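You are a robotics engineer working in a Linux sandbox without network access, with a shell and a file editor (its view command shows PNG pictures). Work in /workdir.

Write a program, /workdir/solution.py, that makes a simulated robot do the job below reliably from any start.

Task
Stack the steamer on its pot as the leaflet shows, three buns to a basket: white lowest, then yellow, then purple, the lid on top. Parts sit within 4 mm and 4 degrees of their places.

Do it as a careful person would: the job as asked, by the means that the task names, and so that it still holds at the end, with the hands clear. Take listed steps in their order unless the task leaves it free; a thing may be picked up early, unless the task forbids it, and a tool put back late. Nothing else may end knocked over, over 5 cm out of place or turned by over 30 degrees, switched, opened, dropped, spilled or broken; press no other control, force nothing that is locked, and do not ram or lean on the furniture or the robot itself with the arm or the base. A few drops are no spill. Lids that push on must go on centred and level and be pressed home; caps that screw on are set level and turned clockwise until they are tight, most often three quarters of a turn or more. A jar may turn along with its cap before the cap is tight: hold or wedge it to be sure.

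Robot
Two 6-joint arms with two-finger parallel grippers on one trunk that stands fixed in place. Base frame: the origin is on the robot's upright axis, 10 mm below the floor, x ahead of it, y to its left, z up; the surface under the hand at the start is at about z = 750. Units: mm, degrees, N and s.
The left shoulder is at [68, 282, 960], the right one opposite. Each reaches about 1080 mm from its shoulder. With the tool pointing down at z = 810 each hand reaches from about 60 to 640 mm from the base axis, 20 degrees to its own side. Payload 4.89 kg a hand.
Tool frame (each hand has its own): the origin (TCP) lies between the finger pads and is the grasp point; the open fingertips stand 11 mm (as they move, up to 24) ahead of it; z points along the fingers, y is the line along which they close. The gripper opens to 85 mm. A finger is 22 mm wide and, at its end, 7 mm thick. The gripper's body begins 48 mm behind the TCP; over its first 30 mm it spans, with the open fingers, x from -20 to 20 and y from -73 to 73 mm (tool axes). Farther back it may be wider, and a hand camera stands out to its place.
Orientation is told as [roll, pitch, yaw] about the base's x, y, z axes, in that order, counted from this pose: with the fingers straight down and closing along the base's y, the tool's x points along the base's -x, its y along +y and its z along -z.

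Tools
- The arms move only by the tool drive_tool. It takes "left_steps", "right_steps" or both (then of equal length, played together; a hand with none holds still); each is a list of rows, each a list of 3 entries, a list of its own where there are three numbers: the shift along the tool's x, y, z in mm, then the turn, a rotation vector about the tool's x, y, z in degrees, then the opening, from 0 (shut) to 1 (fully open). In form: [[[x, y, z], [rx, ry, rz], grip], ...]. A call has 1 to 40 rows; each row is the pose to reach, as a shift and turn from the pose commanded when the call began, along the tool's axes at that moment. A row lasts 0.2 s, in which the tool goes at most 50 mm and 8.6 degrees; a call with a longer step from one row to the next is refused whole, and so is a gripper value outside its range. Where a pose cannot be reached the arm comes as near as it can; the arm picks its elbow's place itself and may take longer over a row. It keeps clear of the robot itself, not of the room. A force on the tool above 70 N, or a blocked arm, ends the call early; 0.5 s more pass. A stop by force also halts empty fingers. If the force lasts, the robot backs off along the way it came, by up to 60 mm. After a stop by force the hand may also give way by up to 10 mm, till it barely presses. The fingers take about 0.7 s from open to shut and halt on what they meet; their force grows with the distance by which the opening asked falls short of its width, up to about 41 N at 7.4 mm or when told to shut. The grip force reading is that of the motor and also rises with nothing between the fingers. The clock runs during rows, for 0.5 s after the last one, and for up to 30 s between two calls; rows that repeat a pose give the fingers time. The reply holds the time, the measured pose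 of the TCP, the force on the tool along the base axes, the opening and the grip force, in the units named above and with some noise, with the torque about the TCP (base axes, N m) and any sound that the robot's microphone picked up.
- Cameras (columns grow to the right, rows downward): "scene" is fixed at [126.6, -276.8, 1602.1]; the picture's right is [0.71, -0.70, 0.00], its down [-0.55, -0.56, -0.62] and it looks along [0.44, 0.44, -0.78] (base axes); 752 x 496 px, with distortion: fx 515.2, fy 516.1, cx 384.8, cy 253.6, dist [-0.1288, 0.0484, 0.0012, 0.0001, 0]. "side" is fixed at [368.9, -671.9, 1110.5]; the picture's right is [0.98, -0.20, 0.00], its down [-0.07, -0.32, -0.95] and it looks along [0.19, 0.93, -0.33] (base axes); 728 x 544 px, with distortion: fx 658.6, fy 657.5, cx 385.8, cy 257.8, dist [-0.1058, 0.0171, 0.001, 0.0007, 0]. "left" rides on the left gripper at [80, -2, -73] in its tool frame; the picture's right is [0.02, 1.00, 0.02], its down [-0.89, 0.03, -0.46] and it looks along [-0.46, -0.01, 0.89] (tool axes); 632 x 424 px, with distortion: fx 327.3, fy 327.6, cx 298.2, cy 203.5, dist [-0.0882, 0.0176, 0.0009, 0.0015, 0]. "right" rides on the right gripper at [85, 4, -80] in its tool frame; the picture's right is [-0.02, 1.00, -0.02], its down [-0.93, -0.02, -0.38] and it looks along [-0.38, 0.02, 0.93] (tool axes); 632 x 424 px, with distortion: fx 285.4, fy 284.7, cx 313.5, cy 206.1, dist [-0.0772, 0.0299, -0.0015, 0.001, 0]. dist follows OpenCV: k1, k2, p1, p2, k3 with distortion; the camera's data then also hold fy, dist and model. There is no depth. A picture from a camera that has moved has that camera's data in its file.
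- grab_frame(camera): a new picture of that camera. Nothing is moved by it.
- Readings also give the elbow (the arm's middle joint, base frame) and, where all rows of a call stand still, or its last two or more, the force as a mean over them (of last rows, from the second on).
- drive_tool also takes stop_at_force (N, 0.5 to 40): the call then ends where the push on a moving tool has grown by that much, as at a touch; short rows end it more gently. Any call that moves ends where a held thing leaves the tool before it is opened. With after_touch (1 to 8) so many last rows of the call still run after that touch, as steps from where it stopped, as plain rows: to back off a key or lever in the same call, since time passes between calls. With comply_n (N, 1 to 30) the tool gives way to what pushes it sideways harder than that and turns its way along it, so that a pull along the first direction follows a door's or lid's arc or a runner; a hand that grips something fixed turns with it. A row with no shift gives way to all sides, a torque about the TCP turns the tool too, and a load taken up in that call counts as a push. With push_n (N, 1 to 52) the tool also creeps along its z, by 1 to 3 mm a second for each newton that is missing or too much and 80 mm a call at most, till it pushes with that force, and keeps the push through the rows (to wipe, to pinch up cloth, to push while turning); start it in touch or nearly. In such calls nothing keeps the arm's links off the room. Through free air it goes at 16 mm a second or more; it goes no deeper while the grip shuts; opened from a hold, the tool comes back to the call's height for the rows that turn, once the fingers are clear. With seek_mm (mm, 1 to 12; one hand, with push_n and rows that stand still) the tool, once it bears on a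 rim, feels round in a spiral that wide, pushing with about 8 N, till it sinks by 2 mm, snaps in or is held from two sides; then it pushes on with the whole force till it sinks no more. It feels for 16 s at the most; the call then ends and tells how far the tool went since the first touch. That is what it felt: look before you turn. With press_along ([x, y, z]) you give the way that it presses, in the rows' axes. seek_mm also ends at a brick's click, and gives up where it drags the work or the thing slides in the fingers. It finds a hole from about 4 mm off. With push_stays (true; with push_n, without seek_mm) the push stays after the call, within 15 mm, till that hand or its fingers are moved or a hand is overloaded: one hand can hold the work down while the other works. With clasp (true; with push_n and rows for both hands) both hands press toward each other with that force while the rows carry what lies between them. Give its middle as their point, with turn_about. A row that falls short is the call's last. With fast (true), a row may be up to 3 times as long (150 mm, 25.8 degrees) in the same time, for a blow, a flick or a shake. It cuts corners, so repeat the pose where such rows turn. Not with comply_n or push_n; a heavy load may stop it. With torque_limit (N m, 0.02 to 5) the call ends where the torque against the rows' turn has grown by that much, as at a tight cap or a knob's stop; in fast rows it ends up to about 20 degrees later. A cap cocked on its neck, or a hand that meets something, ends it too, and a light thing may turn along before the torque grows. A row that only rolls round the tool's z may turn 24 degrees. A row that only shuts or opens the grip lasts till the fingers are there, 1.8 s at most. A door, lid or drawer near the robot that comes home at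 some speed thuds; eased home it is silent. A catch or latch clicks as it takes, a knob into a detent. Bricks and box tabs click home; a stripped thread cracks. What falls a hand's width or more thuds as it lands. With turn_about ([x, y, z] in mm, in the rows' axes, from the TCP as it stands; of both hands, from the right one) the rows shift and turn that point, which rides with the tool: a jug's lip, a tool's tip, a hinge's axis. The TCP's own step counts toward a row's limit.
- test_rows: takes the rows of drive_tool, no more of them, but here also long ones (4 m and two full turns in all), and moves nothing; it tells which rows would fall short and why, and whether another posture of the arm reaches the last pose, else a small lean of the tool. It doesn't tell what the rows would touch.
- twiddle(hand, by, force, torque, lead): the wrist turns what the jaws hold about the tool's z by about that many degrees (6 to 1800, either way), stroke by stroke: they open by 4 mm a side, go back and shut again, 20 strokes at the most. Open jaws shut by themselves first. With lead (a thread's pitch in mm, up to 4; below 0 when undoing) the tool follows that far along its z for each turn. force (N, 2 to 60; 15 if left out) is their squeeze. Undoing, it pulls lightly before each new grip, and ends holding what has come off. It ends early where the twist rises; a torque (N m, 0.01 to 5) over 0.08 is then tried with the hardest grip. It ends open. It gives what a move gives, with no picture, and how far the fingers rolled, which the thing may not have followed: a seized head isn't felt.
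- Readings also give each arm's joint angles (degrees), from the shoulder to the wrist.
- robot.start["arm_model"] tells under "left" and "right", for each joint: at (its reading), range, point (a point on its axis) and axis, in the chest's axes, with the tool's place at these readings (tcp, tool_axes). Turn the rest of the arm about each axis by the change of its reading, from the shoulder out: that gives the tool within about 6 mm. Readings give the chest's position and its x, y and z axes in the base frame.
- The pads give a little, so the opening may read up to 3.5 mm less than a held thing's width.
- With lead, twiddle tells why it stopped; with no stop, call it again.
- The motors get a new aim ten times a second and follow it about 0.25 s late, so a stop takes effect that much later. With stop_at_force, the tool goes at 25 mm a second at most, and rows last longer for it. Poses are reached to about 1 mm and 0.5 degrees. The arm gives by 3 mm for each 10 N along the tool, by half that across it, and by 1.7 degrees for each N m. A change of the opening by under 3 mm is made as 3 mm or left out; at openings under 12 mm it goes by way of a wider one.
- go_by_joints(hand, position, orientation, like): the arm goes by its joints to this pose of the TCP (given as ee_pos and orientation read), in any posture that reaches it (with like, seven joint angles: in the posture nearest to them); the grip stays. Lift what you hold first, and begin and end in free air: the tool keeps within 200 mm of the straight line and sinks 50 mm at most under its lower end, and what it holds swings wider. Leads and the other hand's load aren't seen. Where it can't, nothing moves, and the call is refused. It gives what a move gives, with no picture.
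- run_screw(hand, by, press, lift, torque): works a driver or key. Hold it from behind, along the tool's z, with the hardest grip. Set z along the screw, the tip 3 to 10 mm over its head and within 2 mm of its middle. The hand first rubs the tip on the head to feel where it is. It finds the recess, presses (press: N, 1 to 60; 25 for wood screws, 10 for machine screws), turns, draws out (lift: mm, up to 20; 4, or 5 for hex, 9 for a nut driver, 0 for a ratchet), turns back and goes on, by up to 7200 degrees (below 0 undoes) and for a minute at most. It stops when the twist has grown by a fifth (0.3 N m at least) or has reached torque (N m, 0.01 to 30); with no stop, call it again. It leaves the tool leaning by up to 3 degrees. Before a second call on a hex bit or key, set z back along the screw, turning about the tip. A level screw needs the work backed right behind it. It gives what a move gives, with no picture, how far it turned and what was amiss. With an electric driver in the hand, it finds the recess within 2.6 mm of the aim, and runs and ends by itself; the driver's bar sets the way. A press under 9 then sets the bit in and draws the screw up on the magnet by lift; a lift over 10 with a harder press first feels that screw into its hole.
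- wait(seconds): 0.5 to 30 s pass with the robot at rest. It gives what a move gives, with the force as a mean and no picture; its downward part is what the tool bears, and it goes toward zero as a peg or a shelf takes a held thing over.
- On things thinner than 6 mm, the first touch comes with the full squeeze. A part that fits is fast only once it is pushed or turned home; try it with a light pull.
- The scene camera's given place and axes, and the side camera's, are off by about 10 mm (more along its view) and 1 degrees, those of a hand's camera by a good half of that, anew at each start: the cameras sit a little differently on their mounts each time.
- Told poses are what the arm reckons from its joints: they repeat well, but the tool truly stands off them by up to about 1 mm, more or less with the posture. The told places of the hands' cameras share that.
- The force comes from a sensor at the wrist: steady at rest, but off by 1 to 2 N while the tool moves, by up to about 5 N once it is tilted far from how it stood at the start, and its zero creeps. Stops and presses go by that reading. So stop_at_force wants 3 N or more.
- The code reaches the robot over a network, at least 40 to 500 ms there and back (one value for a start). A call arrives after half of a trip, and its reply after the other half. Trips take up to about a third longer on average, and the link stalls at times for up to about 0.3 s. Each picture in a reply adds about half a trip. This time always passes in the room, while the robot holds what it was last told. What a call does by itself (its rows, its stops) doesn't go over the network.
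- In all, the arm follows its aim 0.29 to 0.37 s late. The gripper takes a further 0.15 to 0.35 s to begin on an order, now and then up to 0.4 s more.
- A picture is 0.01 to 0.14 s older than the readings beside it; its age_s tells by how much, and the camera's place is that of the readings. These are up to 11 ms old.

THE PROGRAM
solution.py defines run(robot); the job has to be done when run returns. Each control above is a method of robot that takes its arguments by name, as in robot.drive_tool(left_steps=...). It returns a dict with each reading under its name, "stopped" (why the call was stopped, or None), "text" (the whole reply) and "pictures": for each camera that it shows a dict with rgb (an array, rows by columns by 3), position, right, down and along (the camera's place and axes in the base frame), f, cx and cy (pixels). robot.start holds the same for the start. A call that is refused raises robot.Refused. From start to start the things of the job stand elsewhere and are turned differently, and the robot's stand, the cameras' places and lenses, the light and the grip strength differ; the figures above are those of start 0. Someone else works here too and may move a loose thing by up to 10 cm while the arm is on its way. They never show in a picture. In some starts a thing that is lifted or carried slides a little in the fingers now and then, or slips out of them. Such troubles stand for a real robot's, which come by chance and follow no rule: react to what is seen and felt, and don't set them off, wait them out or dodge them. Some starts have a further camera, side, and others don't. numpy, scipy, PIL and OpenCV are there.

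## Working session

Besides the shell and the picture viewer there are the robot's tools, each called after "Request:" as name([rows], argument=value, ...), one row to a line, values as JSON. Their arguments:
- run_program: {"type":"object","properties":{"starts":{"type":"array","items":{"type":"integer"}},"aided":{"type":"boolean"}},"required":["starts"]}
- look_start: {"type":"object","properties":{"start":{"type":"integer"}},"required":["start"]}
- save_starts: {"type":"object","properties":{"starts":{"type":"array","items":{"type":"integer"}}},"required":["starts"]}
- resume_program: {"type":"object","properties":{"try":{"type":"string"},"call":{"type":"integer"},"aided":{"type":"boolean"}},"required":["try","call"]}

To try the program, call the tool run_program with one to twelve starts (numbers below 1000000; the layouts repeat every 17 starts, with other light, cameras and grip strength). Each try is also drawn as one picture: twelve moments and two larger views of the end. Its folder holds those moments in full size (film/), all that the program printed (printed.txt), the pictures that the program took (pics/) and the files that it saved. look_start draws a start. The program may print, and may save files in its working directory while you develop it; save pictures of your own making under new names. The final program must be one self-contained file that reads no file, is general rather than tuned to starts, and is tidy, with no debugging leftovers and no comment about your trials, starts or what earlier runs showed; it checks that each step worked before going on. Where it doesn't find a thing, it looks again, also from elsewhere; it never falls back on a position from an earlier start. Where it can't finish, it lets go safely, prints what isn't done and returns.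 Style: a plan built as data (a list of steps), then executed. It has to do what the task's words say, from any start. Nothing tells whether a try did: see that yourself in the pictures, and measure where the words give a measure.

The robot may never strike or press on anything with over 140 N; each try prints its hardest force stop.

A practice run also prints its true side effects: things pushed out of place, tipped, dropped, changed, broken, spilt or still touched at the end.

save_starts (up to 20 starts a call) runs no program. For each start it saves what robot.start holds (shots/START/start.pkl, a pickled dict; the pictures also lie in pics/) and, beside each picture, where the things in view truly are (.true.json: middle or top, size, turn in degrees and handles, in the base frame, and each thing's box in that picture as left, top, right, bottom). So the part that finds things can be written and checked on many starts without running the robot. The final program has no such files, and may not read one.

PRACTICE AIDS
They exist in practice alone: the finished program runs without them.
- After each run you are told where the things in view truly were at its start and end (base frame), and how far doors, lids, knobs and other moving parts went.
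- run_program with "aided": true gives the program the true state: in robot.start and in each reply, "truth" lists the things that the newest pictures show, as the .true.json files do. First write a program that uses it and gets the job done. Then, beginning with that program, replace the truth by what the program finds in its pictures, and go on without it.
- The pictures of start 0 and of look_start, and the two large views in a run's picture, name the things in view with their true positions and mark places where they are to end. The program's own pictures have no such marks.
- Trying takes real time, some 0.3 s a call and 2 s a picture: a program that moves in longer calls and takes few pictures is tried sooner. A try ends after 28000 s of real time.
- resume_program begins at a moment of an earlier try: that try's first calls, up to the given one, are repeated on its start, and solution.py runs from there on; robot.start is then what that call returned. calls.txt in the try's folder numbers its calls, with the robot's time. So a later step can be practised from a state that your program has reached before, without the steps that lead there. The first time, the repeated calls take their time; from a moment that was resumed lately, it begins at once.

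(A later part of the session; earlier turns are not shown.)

View /workdir/v/m.png

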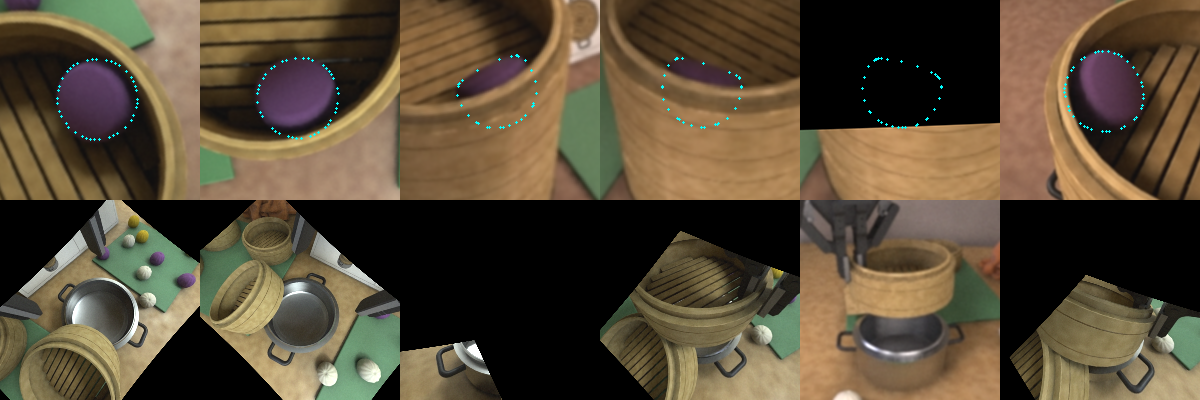

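```bash
cd /workdir && ls && cat mk.sh && wc -l src/*.py && cat src/a_head.py src/b_const.py src/c_geom.py src/d_view.py src/e_shapes.py
```

```text
all.py
ba0.py
base0.py
cal0.py
cam0.py
dev_collect.py
dev_drop.py
dev_exp.py
dev_exp2.py
dev_rec.py
dev_room.py
dev_trace.py
dev_two.py
ed.py
lc.py
lib.py
lint.py
lm.py
mk.sh
mont.py
pics
room.py
runs
shots
solution.py
src
src_bak1
start0
t1.py
t10.py
t11.py
t12.py
t13.py
t13b.py
t14.py
t15.py
t16.py
t17.py
t18.py
t19.py
t2.py
t20.py
t21.py
t22.py
t23.py
t24.py
t25.py
t26.py
t3.py
t4.py
t5.py
t6.py
t7.py
t8.py
t9.py
tr.sh
tri.py
truth.py
v
#!/bin/bash
cd /workdir; cat src/*.py "$@" > solution.py; python3 -c "import solution" && wc -l solution.py
   21 src/a_head.py
   38 src/b_const.py
  118 src/c_geom.py
  133 src/d_view.py
  126 src/e_shapes.py
  171 src/f_fit.py
  105 src/f_know.py
  173 src/g_arm.py
  154 src/h_space.py
  490 src/k_job.py
 1529 total
"""Stack a bamboo steamer on its pot: three baskets with three buns each, then the lid.

The hand cameras are first calibrated on the table top. Every part is then found by fitting
its known shape to pictures, and each step of PLAN is repeated until pictures confirm it.
Lengths are in mm and angles in degrees, in the robot's base frame.
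"""
import copy
import functools
import itertools
import math
from collections import Counter
from dataclasses import dataclass, field, replace

import cv2
import numpy as np
from scipy.ndimage import maximum_filter
from scipy.optimize import least_squares
from scipy.spatial import cKDTree
from scipy.spatial.distance import cdist
from scipy.spatial.transform import Rotation


@dataclass(frozen=True)
class Step:
    """Put a part of this kind on this tier; a bun goes to the slot at this angle."""
    kind: str
    tier: int
    slot: float = 0.0

    def __str__(self):
        return f'{self.kind} bun in basket {self.tier}' if self.kind in BUNS else f'{self.kind} on tier {self.tier}'


BUNS = ('white', 'yellow', 'purple')

# As in the leaflet, all slats run along the pot's x axis, square to its handles, and the
# slots' angles are counted from that axis.
PLAN = [Step('basket', 1), Step('white', 1, 150), Step('white', 1, 270), Step('white', 1, 30),
        Step('basket', 2), Step('yellow', 2, 150), Step('yellow', 2, 270), Step('yellow', 2, 30),
        Step('basket', 3), Step('purple', 3, 150), Step('purple', 3, 270), Step('purple', 3, 30),
        Step('lid', 4)]
COVERS = [step for step in PLAN if step.kind not in BUNS]
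ATTEMPTS = 10

FULL_OPENING = 85.0
ROW_SHIFT, ROW_TURN = 45.0, 7.8
ROUGH_TABLE = 745.0
HEADROOM = 380.0  # the hands travel no higher than this over the table

# Views for calibration: roll, pitch and yaw of the tool, its distance, and its aim's offset.
CALIBRATION_VIEWS = [((0, -10, 0), 360, (40, 0)), ((0, 15, 85), 250, (0, -30)), ((22, 25, 20), 300, (-40, -50)),
                     ((0, 28, 0), 230, (-30, 0)), ((-22, 20, -20), 330, (0, 50)), ((0, 15, -85), 370, (-40, 20))]

# Views over the whole table, in rows: x, y, roll and pitch of the tool.
SURVEY_VIEWS = {'right': [[(600, 0, 0, 20), (600, -120, 0, 20), (600, -240, -8, 20)],
                          [(680, -240, 0, -15), (680, -120, 0, -15), (680, 0, 0, -15)]],
                'left': [[(600, 370, 22, 20), (600, 250, 10, 20), (600, 130, 0, 20)],
                         [(760, 130, 0, -15), (760, 250, 8, -10), (760, 370, 20, -5)]]}


# ---------------------------------------------------------------- geometry

UP = np.array([0.0, 0.0, 1.0])
FINGERS_DOWN = np.diag([-1.0, 1.0, -1.0])


def norm(v):
    return np.linalg.norm(v, axis=-1)


def unit(v):
    return v / np.maximum(norm(v), 1e-9)[..., None]


def wrap(angle, period=360.0):
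    return (angle + period / 2) % period - period / 2


def heading(v):
    return math.degrees(math.atan2(v[1], v[0]))


def toward(angle):
    return np.array([math.cos(math.radians(angle)), math.sin(math.radians(angle)), 0.0])


def circle(count):
    return np.array([toward(360 * k / count) for k in range(count)])


def spin(vector):
    return Rotation.from_rotvec(vector, degrees=True).as_matrix()


def spin_vector(matrix):
    return Rotation.from_matrix(matrix).as_rotvec(degrees=True)


def angle_between(a, b):
    return math.degrees(math.atan2(norm(np.cross(a, b)), a @ b))


def swing(a, b):
    """The shortest rotation that takes direction a to direction b."""
    return spin(unit(np.cross(a, b)) * angle_between(a, b))


def tool_axes(roll, pitch, yaw):
    return Rotation.from_euler('xyz', [roll, pitch, yaw], degrees=True).as_matrix() @ FINGERS_DOWN


def apart(a, b):
    """Distance as seen from above."""
    return norm((a - b)[..., :2])


def tip_length(opening):
    """How far the fingertips stand ahead of the TCP; they swing on an arc."""
    return math.sqrt(57.0 ** 2 - (opening / 2 - 6.0) ** 2) - 32.8


def finger_boxes(opening):
    """The pads and their links, each as x, y and z spans in the tool frame."""
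    half, tip = opening / 2, tip_length(opening)
    one_side = [((-11, 11), (half, half + 8), (tip - 20, tip)),
                ((-11, 11), (half, half + 15), (tip - 38, tip - 20)),
                ((-14, 14), (half + 2, half + 30), (tip - 52, tip - 36)),
                ((-20, 20), (half - 14, max(half + 31, 54)), (tip - 78, tip - 50))]
    return [(x, (side * y[0], side * y[1]), z) for side in (1, -1) for x, y, z in one_side]


@functools.lru_cache
def hand_spheres(opening):
    """Rows of x, y, z and radius in the tool frame: the corners of the fingers, then the body."""
    half, tip = opening / 2, tip_length(opening)
    corners = [(11, 0, 0), (11, 7.5, 0), (0, 7.5, 0), (11, 8, 10), (0, 8, 10), (11, 0, 18), (11, 13, 20),
               (0, 13, 20), (11, 19, 30), (11, 0, 37), (13, 24, 38), (0, 24, 38), (13, 28, 44), (19.5, 2, 43),
               (19.5, 13, 43), (13.5, 31, 52), (0, 31, 52)]
    quarter = [(x, half + y, tip - back, 0) for x, y, back in corners]
    quarter += [(0, half + 12, tip - 75, 20), (0, 45, -80, 22), (0, 0, -100, 42), (18, 0, -135, 45), (0, 0, -190, 45)]
    return np.unique([(i * x, j * y, z, r) for x, y, z, r in quarter for i in (1, -1) for j in (1, -1)], axis=0)


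def box_corners(box):
    return np.array(list(itertools.product(*box)), float)


@dataclass(frozen=True, eq=False)
class Pose:
    pos: np.ndarray
    axes: np.ndarray = field(default_factory=lambda: np.eye(3))

    def __matmul__(self, other):
        return Pose(self.place(other.pos), self.axes @ other.axes)

    def inverse(self):
        return Pose(-self.pos @ self.axes, self.axes.T)

    def place(self, points):
        return self.pos + points @ self.axes.T

    def local(self, points):
        return (points - self.pos) @ self.axes

    def shifted(self, shift):
        return Pose(self.pos + shift, self.axes)

    def raised(self, height):
        return self.shifted(height * UP)

    def at_height(self, z):
        return self.raised(z - self.pos[2])

    @property
    def axis(self):
        return self.axes[:, 2]


# ---------------------------------------------------------------- pictures

class View:
    """One picture, with the camera's lens and place."""

    def __init__(self, picture):
        self.rgb = blur(np.asarray(picture['rgb'], np.float32), 0.7) + 12.0
        self.pos = np.array(picture['position'], float)
        u, _, v = np.linalg.svd(np.array([picture[k] for k in ('right', 'down', 'along')], float).T)
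        self.axes = u @ v
        self.focal = np.array([picture['f'], picture.get('fy', picture['f'])])
        self.centre = np.array([picture['cx'], picture['cy']])
        self.dist = np.array(picture.get('dist', np.zeros(5)), float)
        self.log = np.log(self.rgb)
        self.free = np.zeros(self.rgb.shape[:2], np.float32)
        self.free[3:-3, 3:-3] = 1.0

    def corrected(self, error):
        """The same picture, with the camera shifted and turned along its own axes."""
        view = copy.copy(self)
        view.pos = self.pos + self.axes @ error[:3]
        view.axes = self.axes @ spin(error[3:6])
        return view

    def project(self, points):
        local = (points - self.pos) @ self.axes
        depth = np.maximum(local[..., 2], 0.4 * norm(local))
        x, y = local[..., 0] / depth, local[..., 1] / depth
        k1, k2, p1, p2, k3 = self.dist
        r = np.minimum(x * x + y * y, 2.4)  # the lens model holds only within the picture
        gain = 1 + r * (k1 + r * (k2 + r * k3))
        bent = np.stack([x * gain + 2 * p1 * x * y + p2 * (r + 2 * x * x),
                         y * gain + p1 * (r + 2 * y * y) + 2 * p2 * x * y], -1)
        return bent * self.focal + self.centre

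    def hide(self, corners, margin=4):
        """Leave out what a convex body with these corners covers."""
        hull = cv2.convexHull(np.round(self.project(corners)).astype(np.int32))
        cv2.fillConvexPoly(self.free, hull, 0.0)
        cv2.polylines(self.free, [hull], True, 0.0, 2 * margin)

    def hide_ball(self, middle, radius):
        if angle_between(middle - self.pos, self.axes[:, 2]) < 65:
            self.hide(middle + radius * circle(12) @ swing(UP, middle - self.pos).T)

    def shows(self, pixels):
        return sample(self.free, pixels) > 0.99


def sample(image, pixels):
    """Interpolate an image at an array of (column, row) places."""
    shape = pixels.shape[:-1]
    grid = pixels.reshape(-1, shape[-1], 2).astype(np.float32)
    values = cv2.remap(image, grid, None, cv2.INTER_LINEAR, borderMode=cv2.BORDER_REPLICATE)
    return values.reshape(shape + image.shape[2:])


def blur(image, sigma):
    return cv2.GaussianBlur(image, (0, 0), sigma)


def level_grid(centre, half, pitch):
    """Points of a level square; columns run along x and rows along y."""
    steps = np.arange(-round(half / pitch), round(half / pitch) + 1) * pitch
    return centre + np.stack(np.broadcast_arrays(steps[None, :], steps[:, None], 0.0), -1)


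def peak_offset(before, at, after):
    """Where the parabola through three neighbouring values has its top."""
    return np.clip(0.5 * (before - after) / np.minimum(before - 2 * at + after, -1e-9), -1, 1)


def table_matches(views, centre, pitch, reach):
    """Pairs of camera rays that meet the same patch of table texture."""
    grid = level_grid(centre, 260, pitch)
    half, maps = int(18 / pitch), []
    for view in views:
        pixels = view.project(grid)
        grey = sample(view.log, pixels).mean(-1)
        detail = blur(grey, 1) - blur(grey, 5)
        whole = cv2.erode(view.shows(pixels).astype(np.uint8), np.ones((2 * half + 1,) * 2))
        maps.append((detail / np.sqrt(blur(detail * detail, 6) + 1e-6), whole))
    wide = half + reach
    spots = list(itertools.product(range(wide, len(grid) - wide, half), repeat=2))
    matches = []
    for i, j in itertools.combinations(range(len(views)), 2):
        pairs = []
        for r, c in spots:
            if not (maps[i][1][r, c] and maps[j][1][r, c]):
                continue
            score = cv2.matchTemplate(maps[j][0][r - wide:r + wide + 1, c - wide:c + wide + 1],
                                      maps[i][0][r - half:r + half + 1, c - half:c + half + 1],
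                                      cv2.TM_CCOEFF_NORMED)
            _, best, _, (u, v) = cv2.minMaxLoc(score)
            if best > 0.7 and 0 < u < 2 * reach and 0 < v < 2 * reach:
                shift = [u - reach + peak_offset(*score[v, u - 1:u + 2]),
                         v - reach + peak_offset(*score[v - 1:v + 2, u]), 0.0]
                pairs.append([grid[r, c], grid[r, c] + pitch * np.array(shift)])
        if pairs:
            ends = np.array(pairs).transpose(1, 0, 2)
            matches.append([(k, (end - views[k].pos) @ views[k].axes) for k, end in zip((i, j), ends)])
    return matches


def calibrate(views, centre):
    """A hand camera's mounting error and the table's height, such that all views agree.

    Also returns how many patches of the table agree with the result.
    """
    guess = np.r_[np.zeros(6), centre[2]]
    spread = np.array([6, 6, 6, 0.6, 0.6, 0.6, 30])

    def misfit(x, matches):
        fixed = [view.corrected(x) for view in views]
        gaps = [0.3 * (x - guess) / spread]
        for pair in matches:
            hits = []
            for k, rays in pair:
                rays = rays @ fixed[k].axes.T
                hits.append(fixed[k].pos + rays * (x[6] - fixed[k].pos[2]) / rays[:, 2:])
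            height = sum(fixed[k].pos[2] - x[6] for k, _ in pair)
            gaps.append((hits[0] - hits[1])[:, :2].ravel() * 600 / height)
        return np.concatenate(gaps)

    x = guess
    for pitch, reach, noise in ((2.0, 16, 1.5), (2.0, 5, 0.8), (1.25, 4, 0.4)):
        matches = table_matches([view.corrected(x) for view in views], np.r_[centre[:2], x[6]], pitch, reach)
        for loss in ('soft_l1', 'cauchy'):
            fit = least_squares(misfit, x, loss=loss, f_scale=noise, args=(matches,))
            x = fit.x
    return x[:6], x[6], int((norm(fit.fun[7:].reshape(-1, 2)) < 0.8).sum())


# ---------------------------------------------------------------- shapes
# All parts share one scale, which is measured; the figures are for a basket of radius 80.

RADIUS = 80.0
WALL_RADIUS = 74.0       # middle of the basket's wall, where it is pinched
MOUTH_RADIUS = 68.6
BASKET_FLOOR = 14.0
HANDLE_HEIGHT = 55.0
SLOT_RADIUS = 36.0       # of the circle on which the buns sit
SEAT_PLAY = 2.0          # how far a tier can stand off the one below
KNOB_RADIUS, KNOB_HEIGHT = 14.0, 48.0
BUN_RADIUS, BUN_WAIST = 21.3, 12.0
BUN_PROFILE = [(18.3, 0), (20.6, 4), (21.3, 10), (20.6, 16), (18.3, 22), (14.5, 26.7), (9.0, 30.1), (3.0, 31.8)]
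HEIGHT = {'pot': 78.0, 'basket': 60.0, 'lid': 56.0, **dict.fromkeys(BUNS, 32.0)}
SEAT = {'pot': 70.0, 'basket': 52.0}

# Each part as upright rings: inner radius, outer radius, top, and the ring's place along y.
RINGS = {'pot': [(-99, 82.4, 78, 0), (-99, 29, 60, 86), (-99, 29, 60, -86)],
         'basket': [(MOUTH_RADIUS, RADIUS, 60, 0)],
         'lid': [(-99, RADIUS, 22, 0), (-99, 55, 28, 0), (-99, KNOB_RADIUS, 55, 0)],
         **dict.fromkeys(BUNS, [(-99, BUN_RADIUS, 20, 0), (-99, 15, 31, 0)])}

# Weights on the logarithms of red, green and blue that make a surface stand out.
BRIGHT = np.array([0.4, 0.4, 0.2])
GREY = np.array([-0.7, -0.7, 1.4])
BUN_TONE = {'white': np.array([-0.1, -0.3, 1.1]), 'yellow': np.array([0.8, 0.4, -0.9]),
            'purple': np.array([0.1, -1.0, 0.9])}

# Ranges of red to green and of green to blue, as logarithms.
BAMBOO = ((0.05, 0.5), (0.1, 0.7))
TINT = {'pot': ((-0.25, 0.25), (-0.25, 0.3)), 'basket': BAMBOO, 'lid': BAMBOO,
        'white': ((-0.15, 0.22), (-0.14, 0.28)), 'yellow': ((-0.05, 0.48), (0.6, 3.0)),
        'purple': ((0.12, 0.8), (-1.0, -0.22))}


@dataclass(frozen=True, eq=False)
class Edge:
    """A circular edge. It shows while the line of sight's outward slope is within `slopes`."""
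    radius: float
    height: float
    tone: np.ndarray = None  # what is stronger inside it than outside; None for any contrast
    slopes: tuple = (-9.0, 9.0)


EDGES = {'pot': [Edge(82.4, 69.3, GREY, (-1.0, 9.0)), Edge(82.4, 69.3, None, (-1.0, 9.0)), Edge(70.4, 77.0)],
         'basket': [Edge(MOUTH_RADIUS, 59.7, -BRIGHT, (-0.1, 9.0)), Edge(80.0, 51.5, None, (-0.7, 9.0)),
                    Edge(73.2, 57.8, BRIGHT, (0.2, 9.0)), Edge(71.6, 59.6, None, (-9.0, -1.1)),
                    Edge(74.2, 52.0, -BRIGHT, (0.5, 9.0)), Edge(69.0, 45.7, -BRIGHT, (-9.0, -0.1)),
                    Edge(79.9, 0.3, None, (0.2, 9.0))],
         'lid': [Edge(80.0, 21.0, None, (-2.0, 9.0)), Edge(KNOB_RADIUS, 54.0, -BRIGHT, (-9.0, 0.1)),
                 Edge(80.0, 0.0, None, (0.2, 9.0))],
         **{colour: [Edge(BUN_RADIUS, BUN_WAIST, tone)] for colour, tone in BUN_TONE.items()}}


RIM_POINTS = circle(96)
DISC = np.concatenate([circle(6) * 0.3, circle(12) * 0.65, circle(18)])
BUN_SURFACE = np.concatenate([circle(48) * r + UP * z for r, z in BUN_PROFILE])


@dataclass(eq=False)
class Thing:
    """A part, with its pose at the middle of its underside."""
    kind: str
    pose: Pose
    scale: float
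    support: float = 0.0    # share of its visible outline that the last fit found
    doubtful: bool = False  # it may lie on another face, or be something else

    @property
    def is_bun(self):
        return self.kind in BUNS

    @property
    def radius(self):
        return self.scale * (BUN_RADIUS if self.is_bun else RADIUS)

    @property
    def middle(self):
        return self.place(UP * (BUN_WAIST if self.is_bun else HEIGHT[self.kind] * 0.7))

    @property
    def top(self):
        return self.place(UP * HEIGHT[self.kind])

    @property
    def tilt(self):
        return angle_between(self.pose.axis, UP)

    @property
    def is_upset(self):
        return self.is_bun and self.tilt > 35

    def place(self, points):
        return self.pose.place(points * self.scale)

    def at(self, pose):
        return replace(self, pose=pose)

    def turned(self, rotation):
        """The same thing, turned about its middle."""
        return self.at(Pose(self.middle + rotation @ (self.pose.pos - self.middle), rotation @ self.pose.axes))

    def upright(self):
        return self.turned(swing(self.pose.axis, UP))

    def distances(self, points):
        """How far points are from the thing; below zero inside it."""
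        inner, outer, top, offset = np.transpose(RINGS[self.kind])[..., None] * self.scale
        x, y, z = self.pose.local(points).T
        r = np.hypot(x, y - offset)
        beyond = np.array([np.maximum(inner - r, r - outer), np.maximum(-z, z - top)])
        return (np.hypot(*np.maximum(beyond, 0)) + np.minimum(beyond.max(0), 0)).min(0)

    def shell(self):
        """Points that span the thing."""
        if self.is_bun:
            return self.place(BUN_SURFACE[::6])
        rings = [(RADIUS, 0), (RADIUS / 2, 0), (RADIUS, RINGS[self.kind][0][2])]
        return self.place(np.concatenate([RIM_POINTS[::4] * r + UP * z for r, z in rings]))

    def adjusted(self, change):
        """Shifted along x, y and z, tipped about its own x and y, and grown by so many percent."""
        tipped = self.turned(spin(self.pose.axes[:, :2] @ change[3:5]))
        return replace(tipped, pose=tipped.pose.shifted(change[:3]), scale=self.scale * (1 + change[5] / 100))
```

```bash
cd /workdir && cat src/f_fit.py src/f_know.py
```

```text
# ---------------------------------------------------------------- finding things in pictures

def outline(thing, view):
    """Yields the thing's visible edges: points in its own frame, outward normals in the picture, tone."""
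    if thing.is_bun:
        normals = circle(40)[:, :2]
        outermost = (view.project(thing.place(BUN_SURFACE)) @ normals.T).argmax(0)
        yield BUN_SURFACE[outermost], normals, BUN_TONE[thing.kind]
        return
    eye = thing.pose.local(view.pos) / thing.scale
    for edge in EDGES[thing.kind]:
        radial = RIM_POINTS[::3] if edge.radius < 30 else RIM_POINTS
        points = radial * edge.radius + UP * edge.height
        slope = ((eye - points) * radial).sum(1) / max(eye[2] - edge.height, 1e-3)
        seen = (edge.slopes[0] < slope) & (slope < edge.slopes[1])
        along = view.project(thing.place(points + np.cross(UP, radial))) - view.project(thing.place(points))
        yield points[seen], unit(along[seen, ::-1] * [-1, 1]), edge.tone


def contrast(gradient, tone):
    """Strength of an edge from the colour gradient across it, outward."""
    if tone is not None:
        return -gradient @ tone
    mean = gradient.mean(-1, keepdims=True)
    return np.sqrt(mean[..., 0] ** 2 + 2 * ((gradient - mean) ** 2).sum(-1))


def edge_table(thing, views, width):
    """For each outline point: the edge strength at whole-pixel steps along its normal, and how
    far along it the point moves for each of the six changes that Thing.adjusted takes."""
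    steps = np.arange(-width - 1, width + 2)[None, :, None]
    variants = [thing.adjusted(0.5 * change) for change in np.eye(6)]
    strengths, levers = [np.zeros((0, 2 * width + 1))], [np.zeros((0, 6))]
    for view in views:
        for points, normals, tone in outline(thing, view):
            if not len(points):
                continue
            pixels = view.project(thing.place(points))
            seen = view.shows(pixels)
            line = pixels[:, None] + steps * normals[:, None]
            sideways = normals[:, None, ::-1] * [-1, 1]
            colours = sum(sample(view.rgb, line + k * sideways) for k in (-1.5, 0, 1.5))
            gradient = (colours[:, 2:] - colours[:, :-2]) / cv2.blur(colours, (13, 1))[:, 1:-1]
            strength = contrast(gradient, tone) * view.shows(line[:, 1:-1])
            moves = [((view.project(v.place(points)) - pixels) * normals).sum(1) * 2 for v in variants]
            strengths.append(np.maximum(strength[seen], 0))
            levers.append(np.array(moves).T[seen])
    return np.concatenate(strengths).astype(np.float32), np.concatenate(levers)


def best_change(strengths, levers, spread):
    """The change within about the spread that lays most outline points on edges."""
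    width, rows = strengths.shape[1] // 2, np.arange(len(levers))
    gain = strengths / (strengths + 0.15)
    draws = np.random.default_rng(0).standard_normal((1500, 6)) * (spread > 0)
    mean, shape = np.zeros(6), np.eye(6)
    for count in (1500, 600, 400, 400):
        tries = mean + draws[:count] @ shape.T
        shifts = np.clip(np.rint((tries * spread) @ levers.T), -width, width).astype(int)
        score = gain[rows, shifts + width].mean(1) - 0.003 * (tries ** 2).sum(1)
        elite = tries[np.argsort(-score)[:20]]
        mean, shape = elite[:5].mean(0), np.linalg.cholesky(np.cov(elite.T) + 1e-4 * np.eye(6))
    return elite[0] * spread


def fit(thing, views, shift=6.0, rise=4.0, tip=None, growth=0.0):
    """Refine a thing's pose from its edges. The figures tell how uncertain it is beforehand."""
    if tip is None:
        tip = 3.0 * (thing.kind in ('basket', 'lid'))
    spread = np.array([shift, shift, rise, tip, tip, growth])
    strengths, levers = edge_table(thing, views, 60)
    if len(levers) < 12:
        return replace(thing, support=0.0)
    total = best_change(strengths, levers, spread)
    stiffness = 1 / np.maximum(spread, 1e-4) ** 2
    for noise in (1.5, 0.8, 0.6):
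        strengths, levers = edge_table(thing.adjusted(total), views, 5)
        if len(levers) < 12:
            return replace(thing, support=0.0)
        coarse = np.maximum(1.0, norm(levers[:, :3]) / 1.5)
        crest = (strengths[:, 1:-1] >= strengths[:, :-2]) & (strengths[:, 1:-1] >= strengths[:, 2:])
        merit = crest * strengths[:, 1:-1] / (1 + (np.arange(-4, 5) / (2 * noise * coarse[:, None])) ** 2)
        rows, at = np.arange(len(levers)), merit.argmax(1) + 1
        height = strengths[rows, at] * (merit.max(1) > 0)
        offsets = at - 5 + peak_offset(strengths[rows, at - 1], strengths[rows, at], strengths[rows, at + 1])
        change = np.zeros(6)
        for _ in range(5):
            misfit = (offsets - levers @ change) / coarse
            weight = height ** 2 / (height ** 2 + 0.08 ** 2) / (1 + (misfit / noise) ** 2) / coarse ** 2
            change = np.linalg.solve((levers.T * weight) @ levers + np.diag(stiffness),
                                     (levers.T * weight) @ offsets - stiffness * total)
        total = total + change
    found = (height > 0.06) & (abs(misfit) < 1.2)
    return replace(thing.adjusted(total), support=found.sum() / (len(found) + 2.0))


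def candidates(kind, views, centre, half, scale, count):
    """The places round a centre where the main edges of such a thing, standing there, show best."""
    pitch, total, weight = 3.0, 0.0, 0.0
    for edge in EDGES[kind][:2]:
        grid = level_grid(centre + UP * edge.height * scale, half, pitch)
        offsets = level_grid(np.zeros(3), edge.radius * scale + 12, pitch)
        ring = np.exp(-0.5 * ((norm(offsets) - edge.radius * scale) / 3.0) ** 2)
        ring, outward = ring / ring.sum(), unit(offsets)
        cos, sin = outward[..., 0], outward[..., 1]
        flow, valid = np.zeros((2,) + grid.shape[:2]), 0.0
        for view in views:
            pixels = view.project(grid)
            seen = view.shows(pixels) * unit(view.pos - grid)[..., 2] ** 3
            dy, dx = np.gradient(blur(sample(view.log, pixels), 0.8), axis=(0, 1))
            if edge.tone is None:
                strength = (dx * dx + dy * dy).sum(-1) + 0.01
                flow += np.array([(dx * dx - dy * dy).sum(-1), 2 * (dx * dy).sum(-1)]) * seen / strength
            else:
                dx, dy = -dx @ edge.tone, -dy @ edge.tone
                flow += np.array([dx, dy]) * seen / (np.hypot(dx, dy) + 0.05)
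            valid = valid + seen
        kernels = (cos * cos - sin * sin, 2 * cos * sin) if edge.tone is None else (cos, sin)
        for layer, kernel in zip(flow, kernels):
            total = total + cv2.filter2D(layer, -1, ring * kernel, borderType=cv2.BORDER_CONSTANT)
        weight = weight + cv2.filter2D(valid, -1, ring, borderType=cv2.BORDER_CONSTANT) + 0.1
    score = total / weight
    rows, columns = np.nonzero((score == maximum_filter(score, 11)) & (score > 0.12))
    best = np.argsort(-score[rows, columns])[:count]
    return [Thing(kind, Pose(np.r_[grid[r, c, :2], centre[2]]), scale) for r, c in zip(rows[best], columns[best])]


def half_turn_peak(scores):
    """Place and height of the peak among scores for each degree of half a turn."""
    at = scores.argmax()
    return at + 2 * peak_offset(scores[at - 2], scores[at], scores[at - 178]), scores[at]


def slats(basket, views):
    """The direction of a basket's slats in its own frame, and the share of its floor's pattern they explain."""
    floor = level_grid(UP * BASKET_FLOOR, 66, 1.0)
    total, weight = 0.0, 0.0
    for view in views:
        eye = basket.pose.local(view.pos) / basket.scale
        mouth = floor + (eye - floor) * (HEIGHT['basket'] - BASKET_FLOOR) / (eye[2] - BASKET_FLOOR)
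        pixels = view.project(basket.place(floor))
        seen = view.shows(pixels) & (norm(floor[..., :2]) < 62) & (norm(mouth[..., :2]) < 63)
        grey = sample(view.log, pixels) @ BRIGHT
        total = total + np.clip(grey - blur(grey, 3.0), -0.15, 0.15) * seen / norm(eye) ** 3
        weight = weight + seen / norm(eye) ** 3
    seen = weight > 0
    pattern, explained = total[seen] / weight[seen], np.zeros(180)
    for angle in range(180):
        stripe = (floor[seen] @ toward(angle + 90) + 70).astype(int)
        explained[angle] = np.sum(np.bincount(stripe, pattern) ** 2 / (np.bincount(stripe) + 10))
    angle, best = half_turn_peak(explained)
    return angle, best / (pattern @ pattern + 0.2)


def handles(pot, views):
    """The direction of a pot's handles in its own frame, and how much darker they are than their ground."""
    ahead, across = circle(360)[:, None], np.roll(circle(360), -90, 0)[:, None]
    legs = [(r, side * 22.0, 0.0, side) for r in (90, 94, 98) for side in (1, -1)]
    r, t, dr, dt = np.array(legs + [(104.0, t, 1.0, 0.0) for t in (-12, 0, 12)]).T[..., None]
    total, weight = 0.0, 4.0
    for view in views:
        pixels = view.project(pot.place(np.array([ahead * (r + k * dr) + across * (t + k * dt) + UP * HANDLE_HEIGHT
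                                                  for k in (-7, 0, 7)])))
        shade, seen = sample(view.log, pixels) @ BRIGHT, view.shows(pixels).all(0)
        total = total + (np.clip((shade[0] + shade[2]) / 2 - shade[1], -0.8, 0.8) * seen).sum(1)
        weight = weight + seen.sum(1)
    darkness = (total[:180] + total[180:]) / (weight[:180] + weight[180:])
    return half_turn_peak(darkness)


def has_tint(thing, views):
    """Whether a thing has the colour of its kind; of a basket, the rim counts."""
    colours = []
    for view in views:
        if thing.kind == 'basket':
            points = thing.place(RIM_POINTS * 71 + UP * HEIGHT['basket'])
        else:
            points = thing.middle + 0.7 * thing.radius * DISC @ swing(UP, view.pos - thing.middle).T
        pixels = view.project(points)
        colours.extend(sample(view.log, pixels)[view.shows(pixels)])
    if len(colours) <= 5:
        return False
    return all(low < ratio < high for ratio, (low, high) in zip(np.median(-np.diff(colours), 0), TINT[thing.kind]))


def confirmed(thing, views, expected=False):
    """A fitted thing, if it has the outline, colour and marks of its kind; else None.

    A thing that was expected there needs no marks. Where they show, a basket's x axis is laid
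    along its slats, and a pot's y axis through its handles.
    """
    if thing.support < (0.45 if expected and thing.is_bun else 0.66) or not has_tint(thing, views):
        return None
    if thing.is_bun:
        return thing
    angle, strength = handles(thing, views) if thing.kind == 'pot' else slats(thing, views)
    if strength < 0.22:
        return thing if expected or thing.kind == 'lid' else None
    if thing.kind == 'lid':
        return None
    return thing.turned(spin(wrap(angle - 90 * (thing.kind == 'pot'), 180) * thing.pose.axis))


def distinct(things):
    """Of things that claim the same room, the one that fits best."""
    kept = []
    for thing in sorted(things, key=lambda t: (t.doubtful, -t.support)):
        if all(thing.is_bun != other.is_bun or norm(thing.middle - other.middle) > 30 for other in kept):
            kept.append(thing)
    return kept


def recognise(kind, views, centre, half, scale, growth=0.0, lenient=False):
    """The things of a kind that stand about as high as the centre, within a square round it.

    If lenient, what only resembles such a thing is included as doubtful.
    """
    found = []
    for guess in candidates(kind, views, centre, half, scale, 3 if kind in ('pot', 'lid') else 8):
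        thing = fit(guess, views, growth=growth)
        sure = confirmed(thing, views)
        if sure:
            found.append(sure)
        elif lenient and thing.support > 0.3 and any(has_tint(thing, [view]) for view in views):
            found.append(replace(thing, doubtful=True))
    return distinct(found)


def fit_any_way_up(thing, views):
    """Fit a thing that may have fallen: a bun on any face, another part leaning on something."""
    if thing.is_bun:
        shift, tilts = 3.0, {0: 1, 25: 4, 65: 6, 105: 10, 155: 6}
    else:
        shift, tilts = 12.0, {0: 1, 18: 6, 36: 10}
    fits = [fit(thing.upright().turned(spin(tilt * axis)), views, shift, shift, 12)
            for tilt, count in tilts.items() for axis in circle(count)]
    fits = [fit(rough, views, shift / 2, shift / 2, 5) for rough in sorted(fits, key=lambda t: t.support)[-6:]]
    fits.append(fit(fits[-1].upright(), views, shift, shift))
    return max(fits, key=lambda t: t.support + np.interp(t.tilt, [0, 5, 30, 45, 85, 95], [8, 3, 3, -3, -3, 0]) / 100)


def stereo_points(first, second):
    """Points of whatever has texture in both views."""
    focal, baseline = 250.0, norm(second.pos - first.pos)
    right = unit(second.pos - first.pos)
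    down = unit(np.cross(first.axes[:, 2] + second.axes[:, 2], right))
    rays = level_grid(UP * focal, 480, 1.0)[270:-270, :-180] @ np.array([right, down, np.cross(right, down)])
    images, usable = [], []
    for view in (first, second):
        pixels = view.project(view.pos + rays)
        grey = sample(view.log, pixels) @ BRIGHT
        detail = (grey - blur(grey, 4)) * view.shows(pixels)
        images.append(np.clip(128 + 600 * detail, 0, 255).astype(np.uint8))
        usable.append(cv2.erode(view.shows(pixels).astype(np.uint8), np.ones((9, 9))) > 0)
    matcher = cv2.StereoBM_create(160, 13)
    matcher.setUniquenessRatio(20)
    matcher.setSpeckleWindowSize(150)
    matcher.setSpeckleRange(16)
    disparity = matcher.compute(*images) / 16.0
    rows, columns = np.nonzero(usable[0] & (disparity > 25))
    good = usable[1][rows, columns - disparity[rows, columns].astype(int)]
    rows, columns = rows[good], columns[good]
    return first.pos + rays[rows, columns] * baseline / disparity[rows, columns, None]


def solid_cells(clouds, size=15.0):
    """Middles of the cubic cells that at least two of the point clouds fill."""
    filled = []
    for cloud in clouds:
        cells, counts = np.unique(np.round(cloud[::3] / size).astype(int), axis=0, return_counts=True)
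        filled.append(cells[counts >= 3])
    cells, counts = np.unique(np.concatenate(filled), axis=0, return_counts=True)
    return cells[counts >= 2] * size
```

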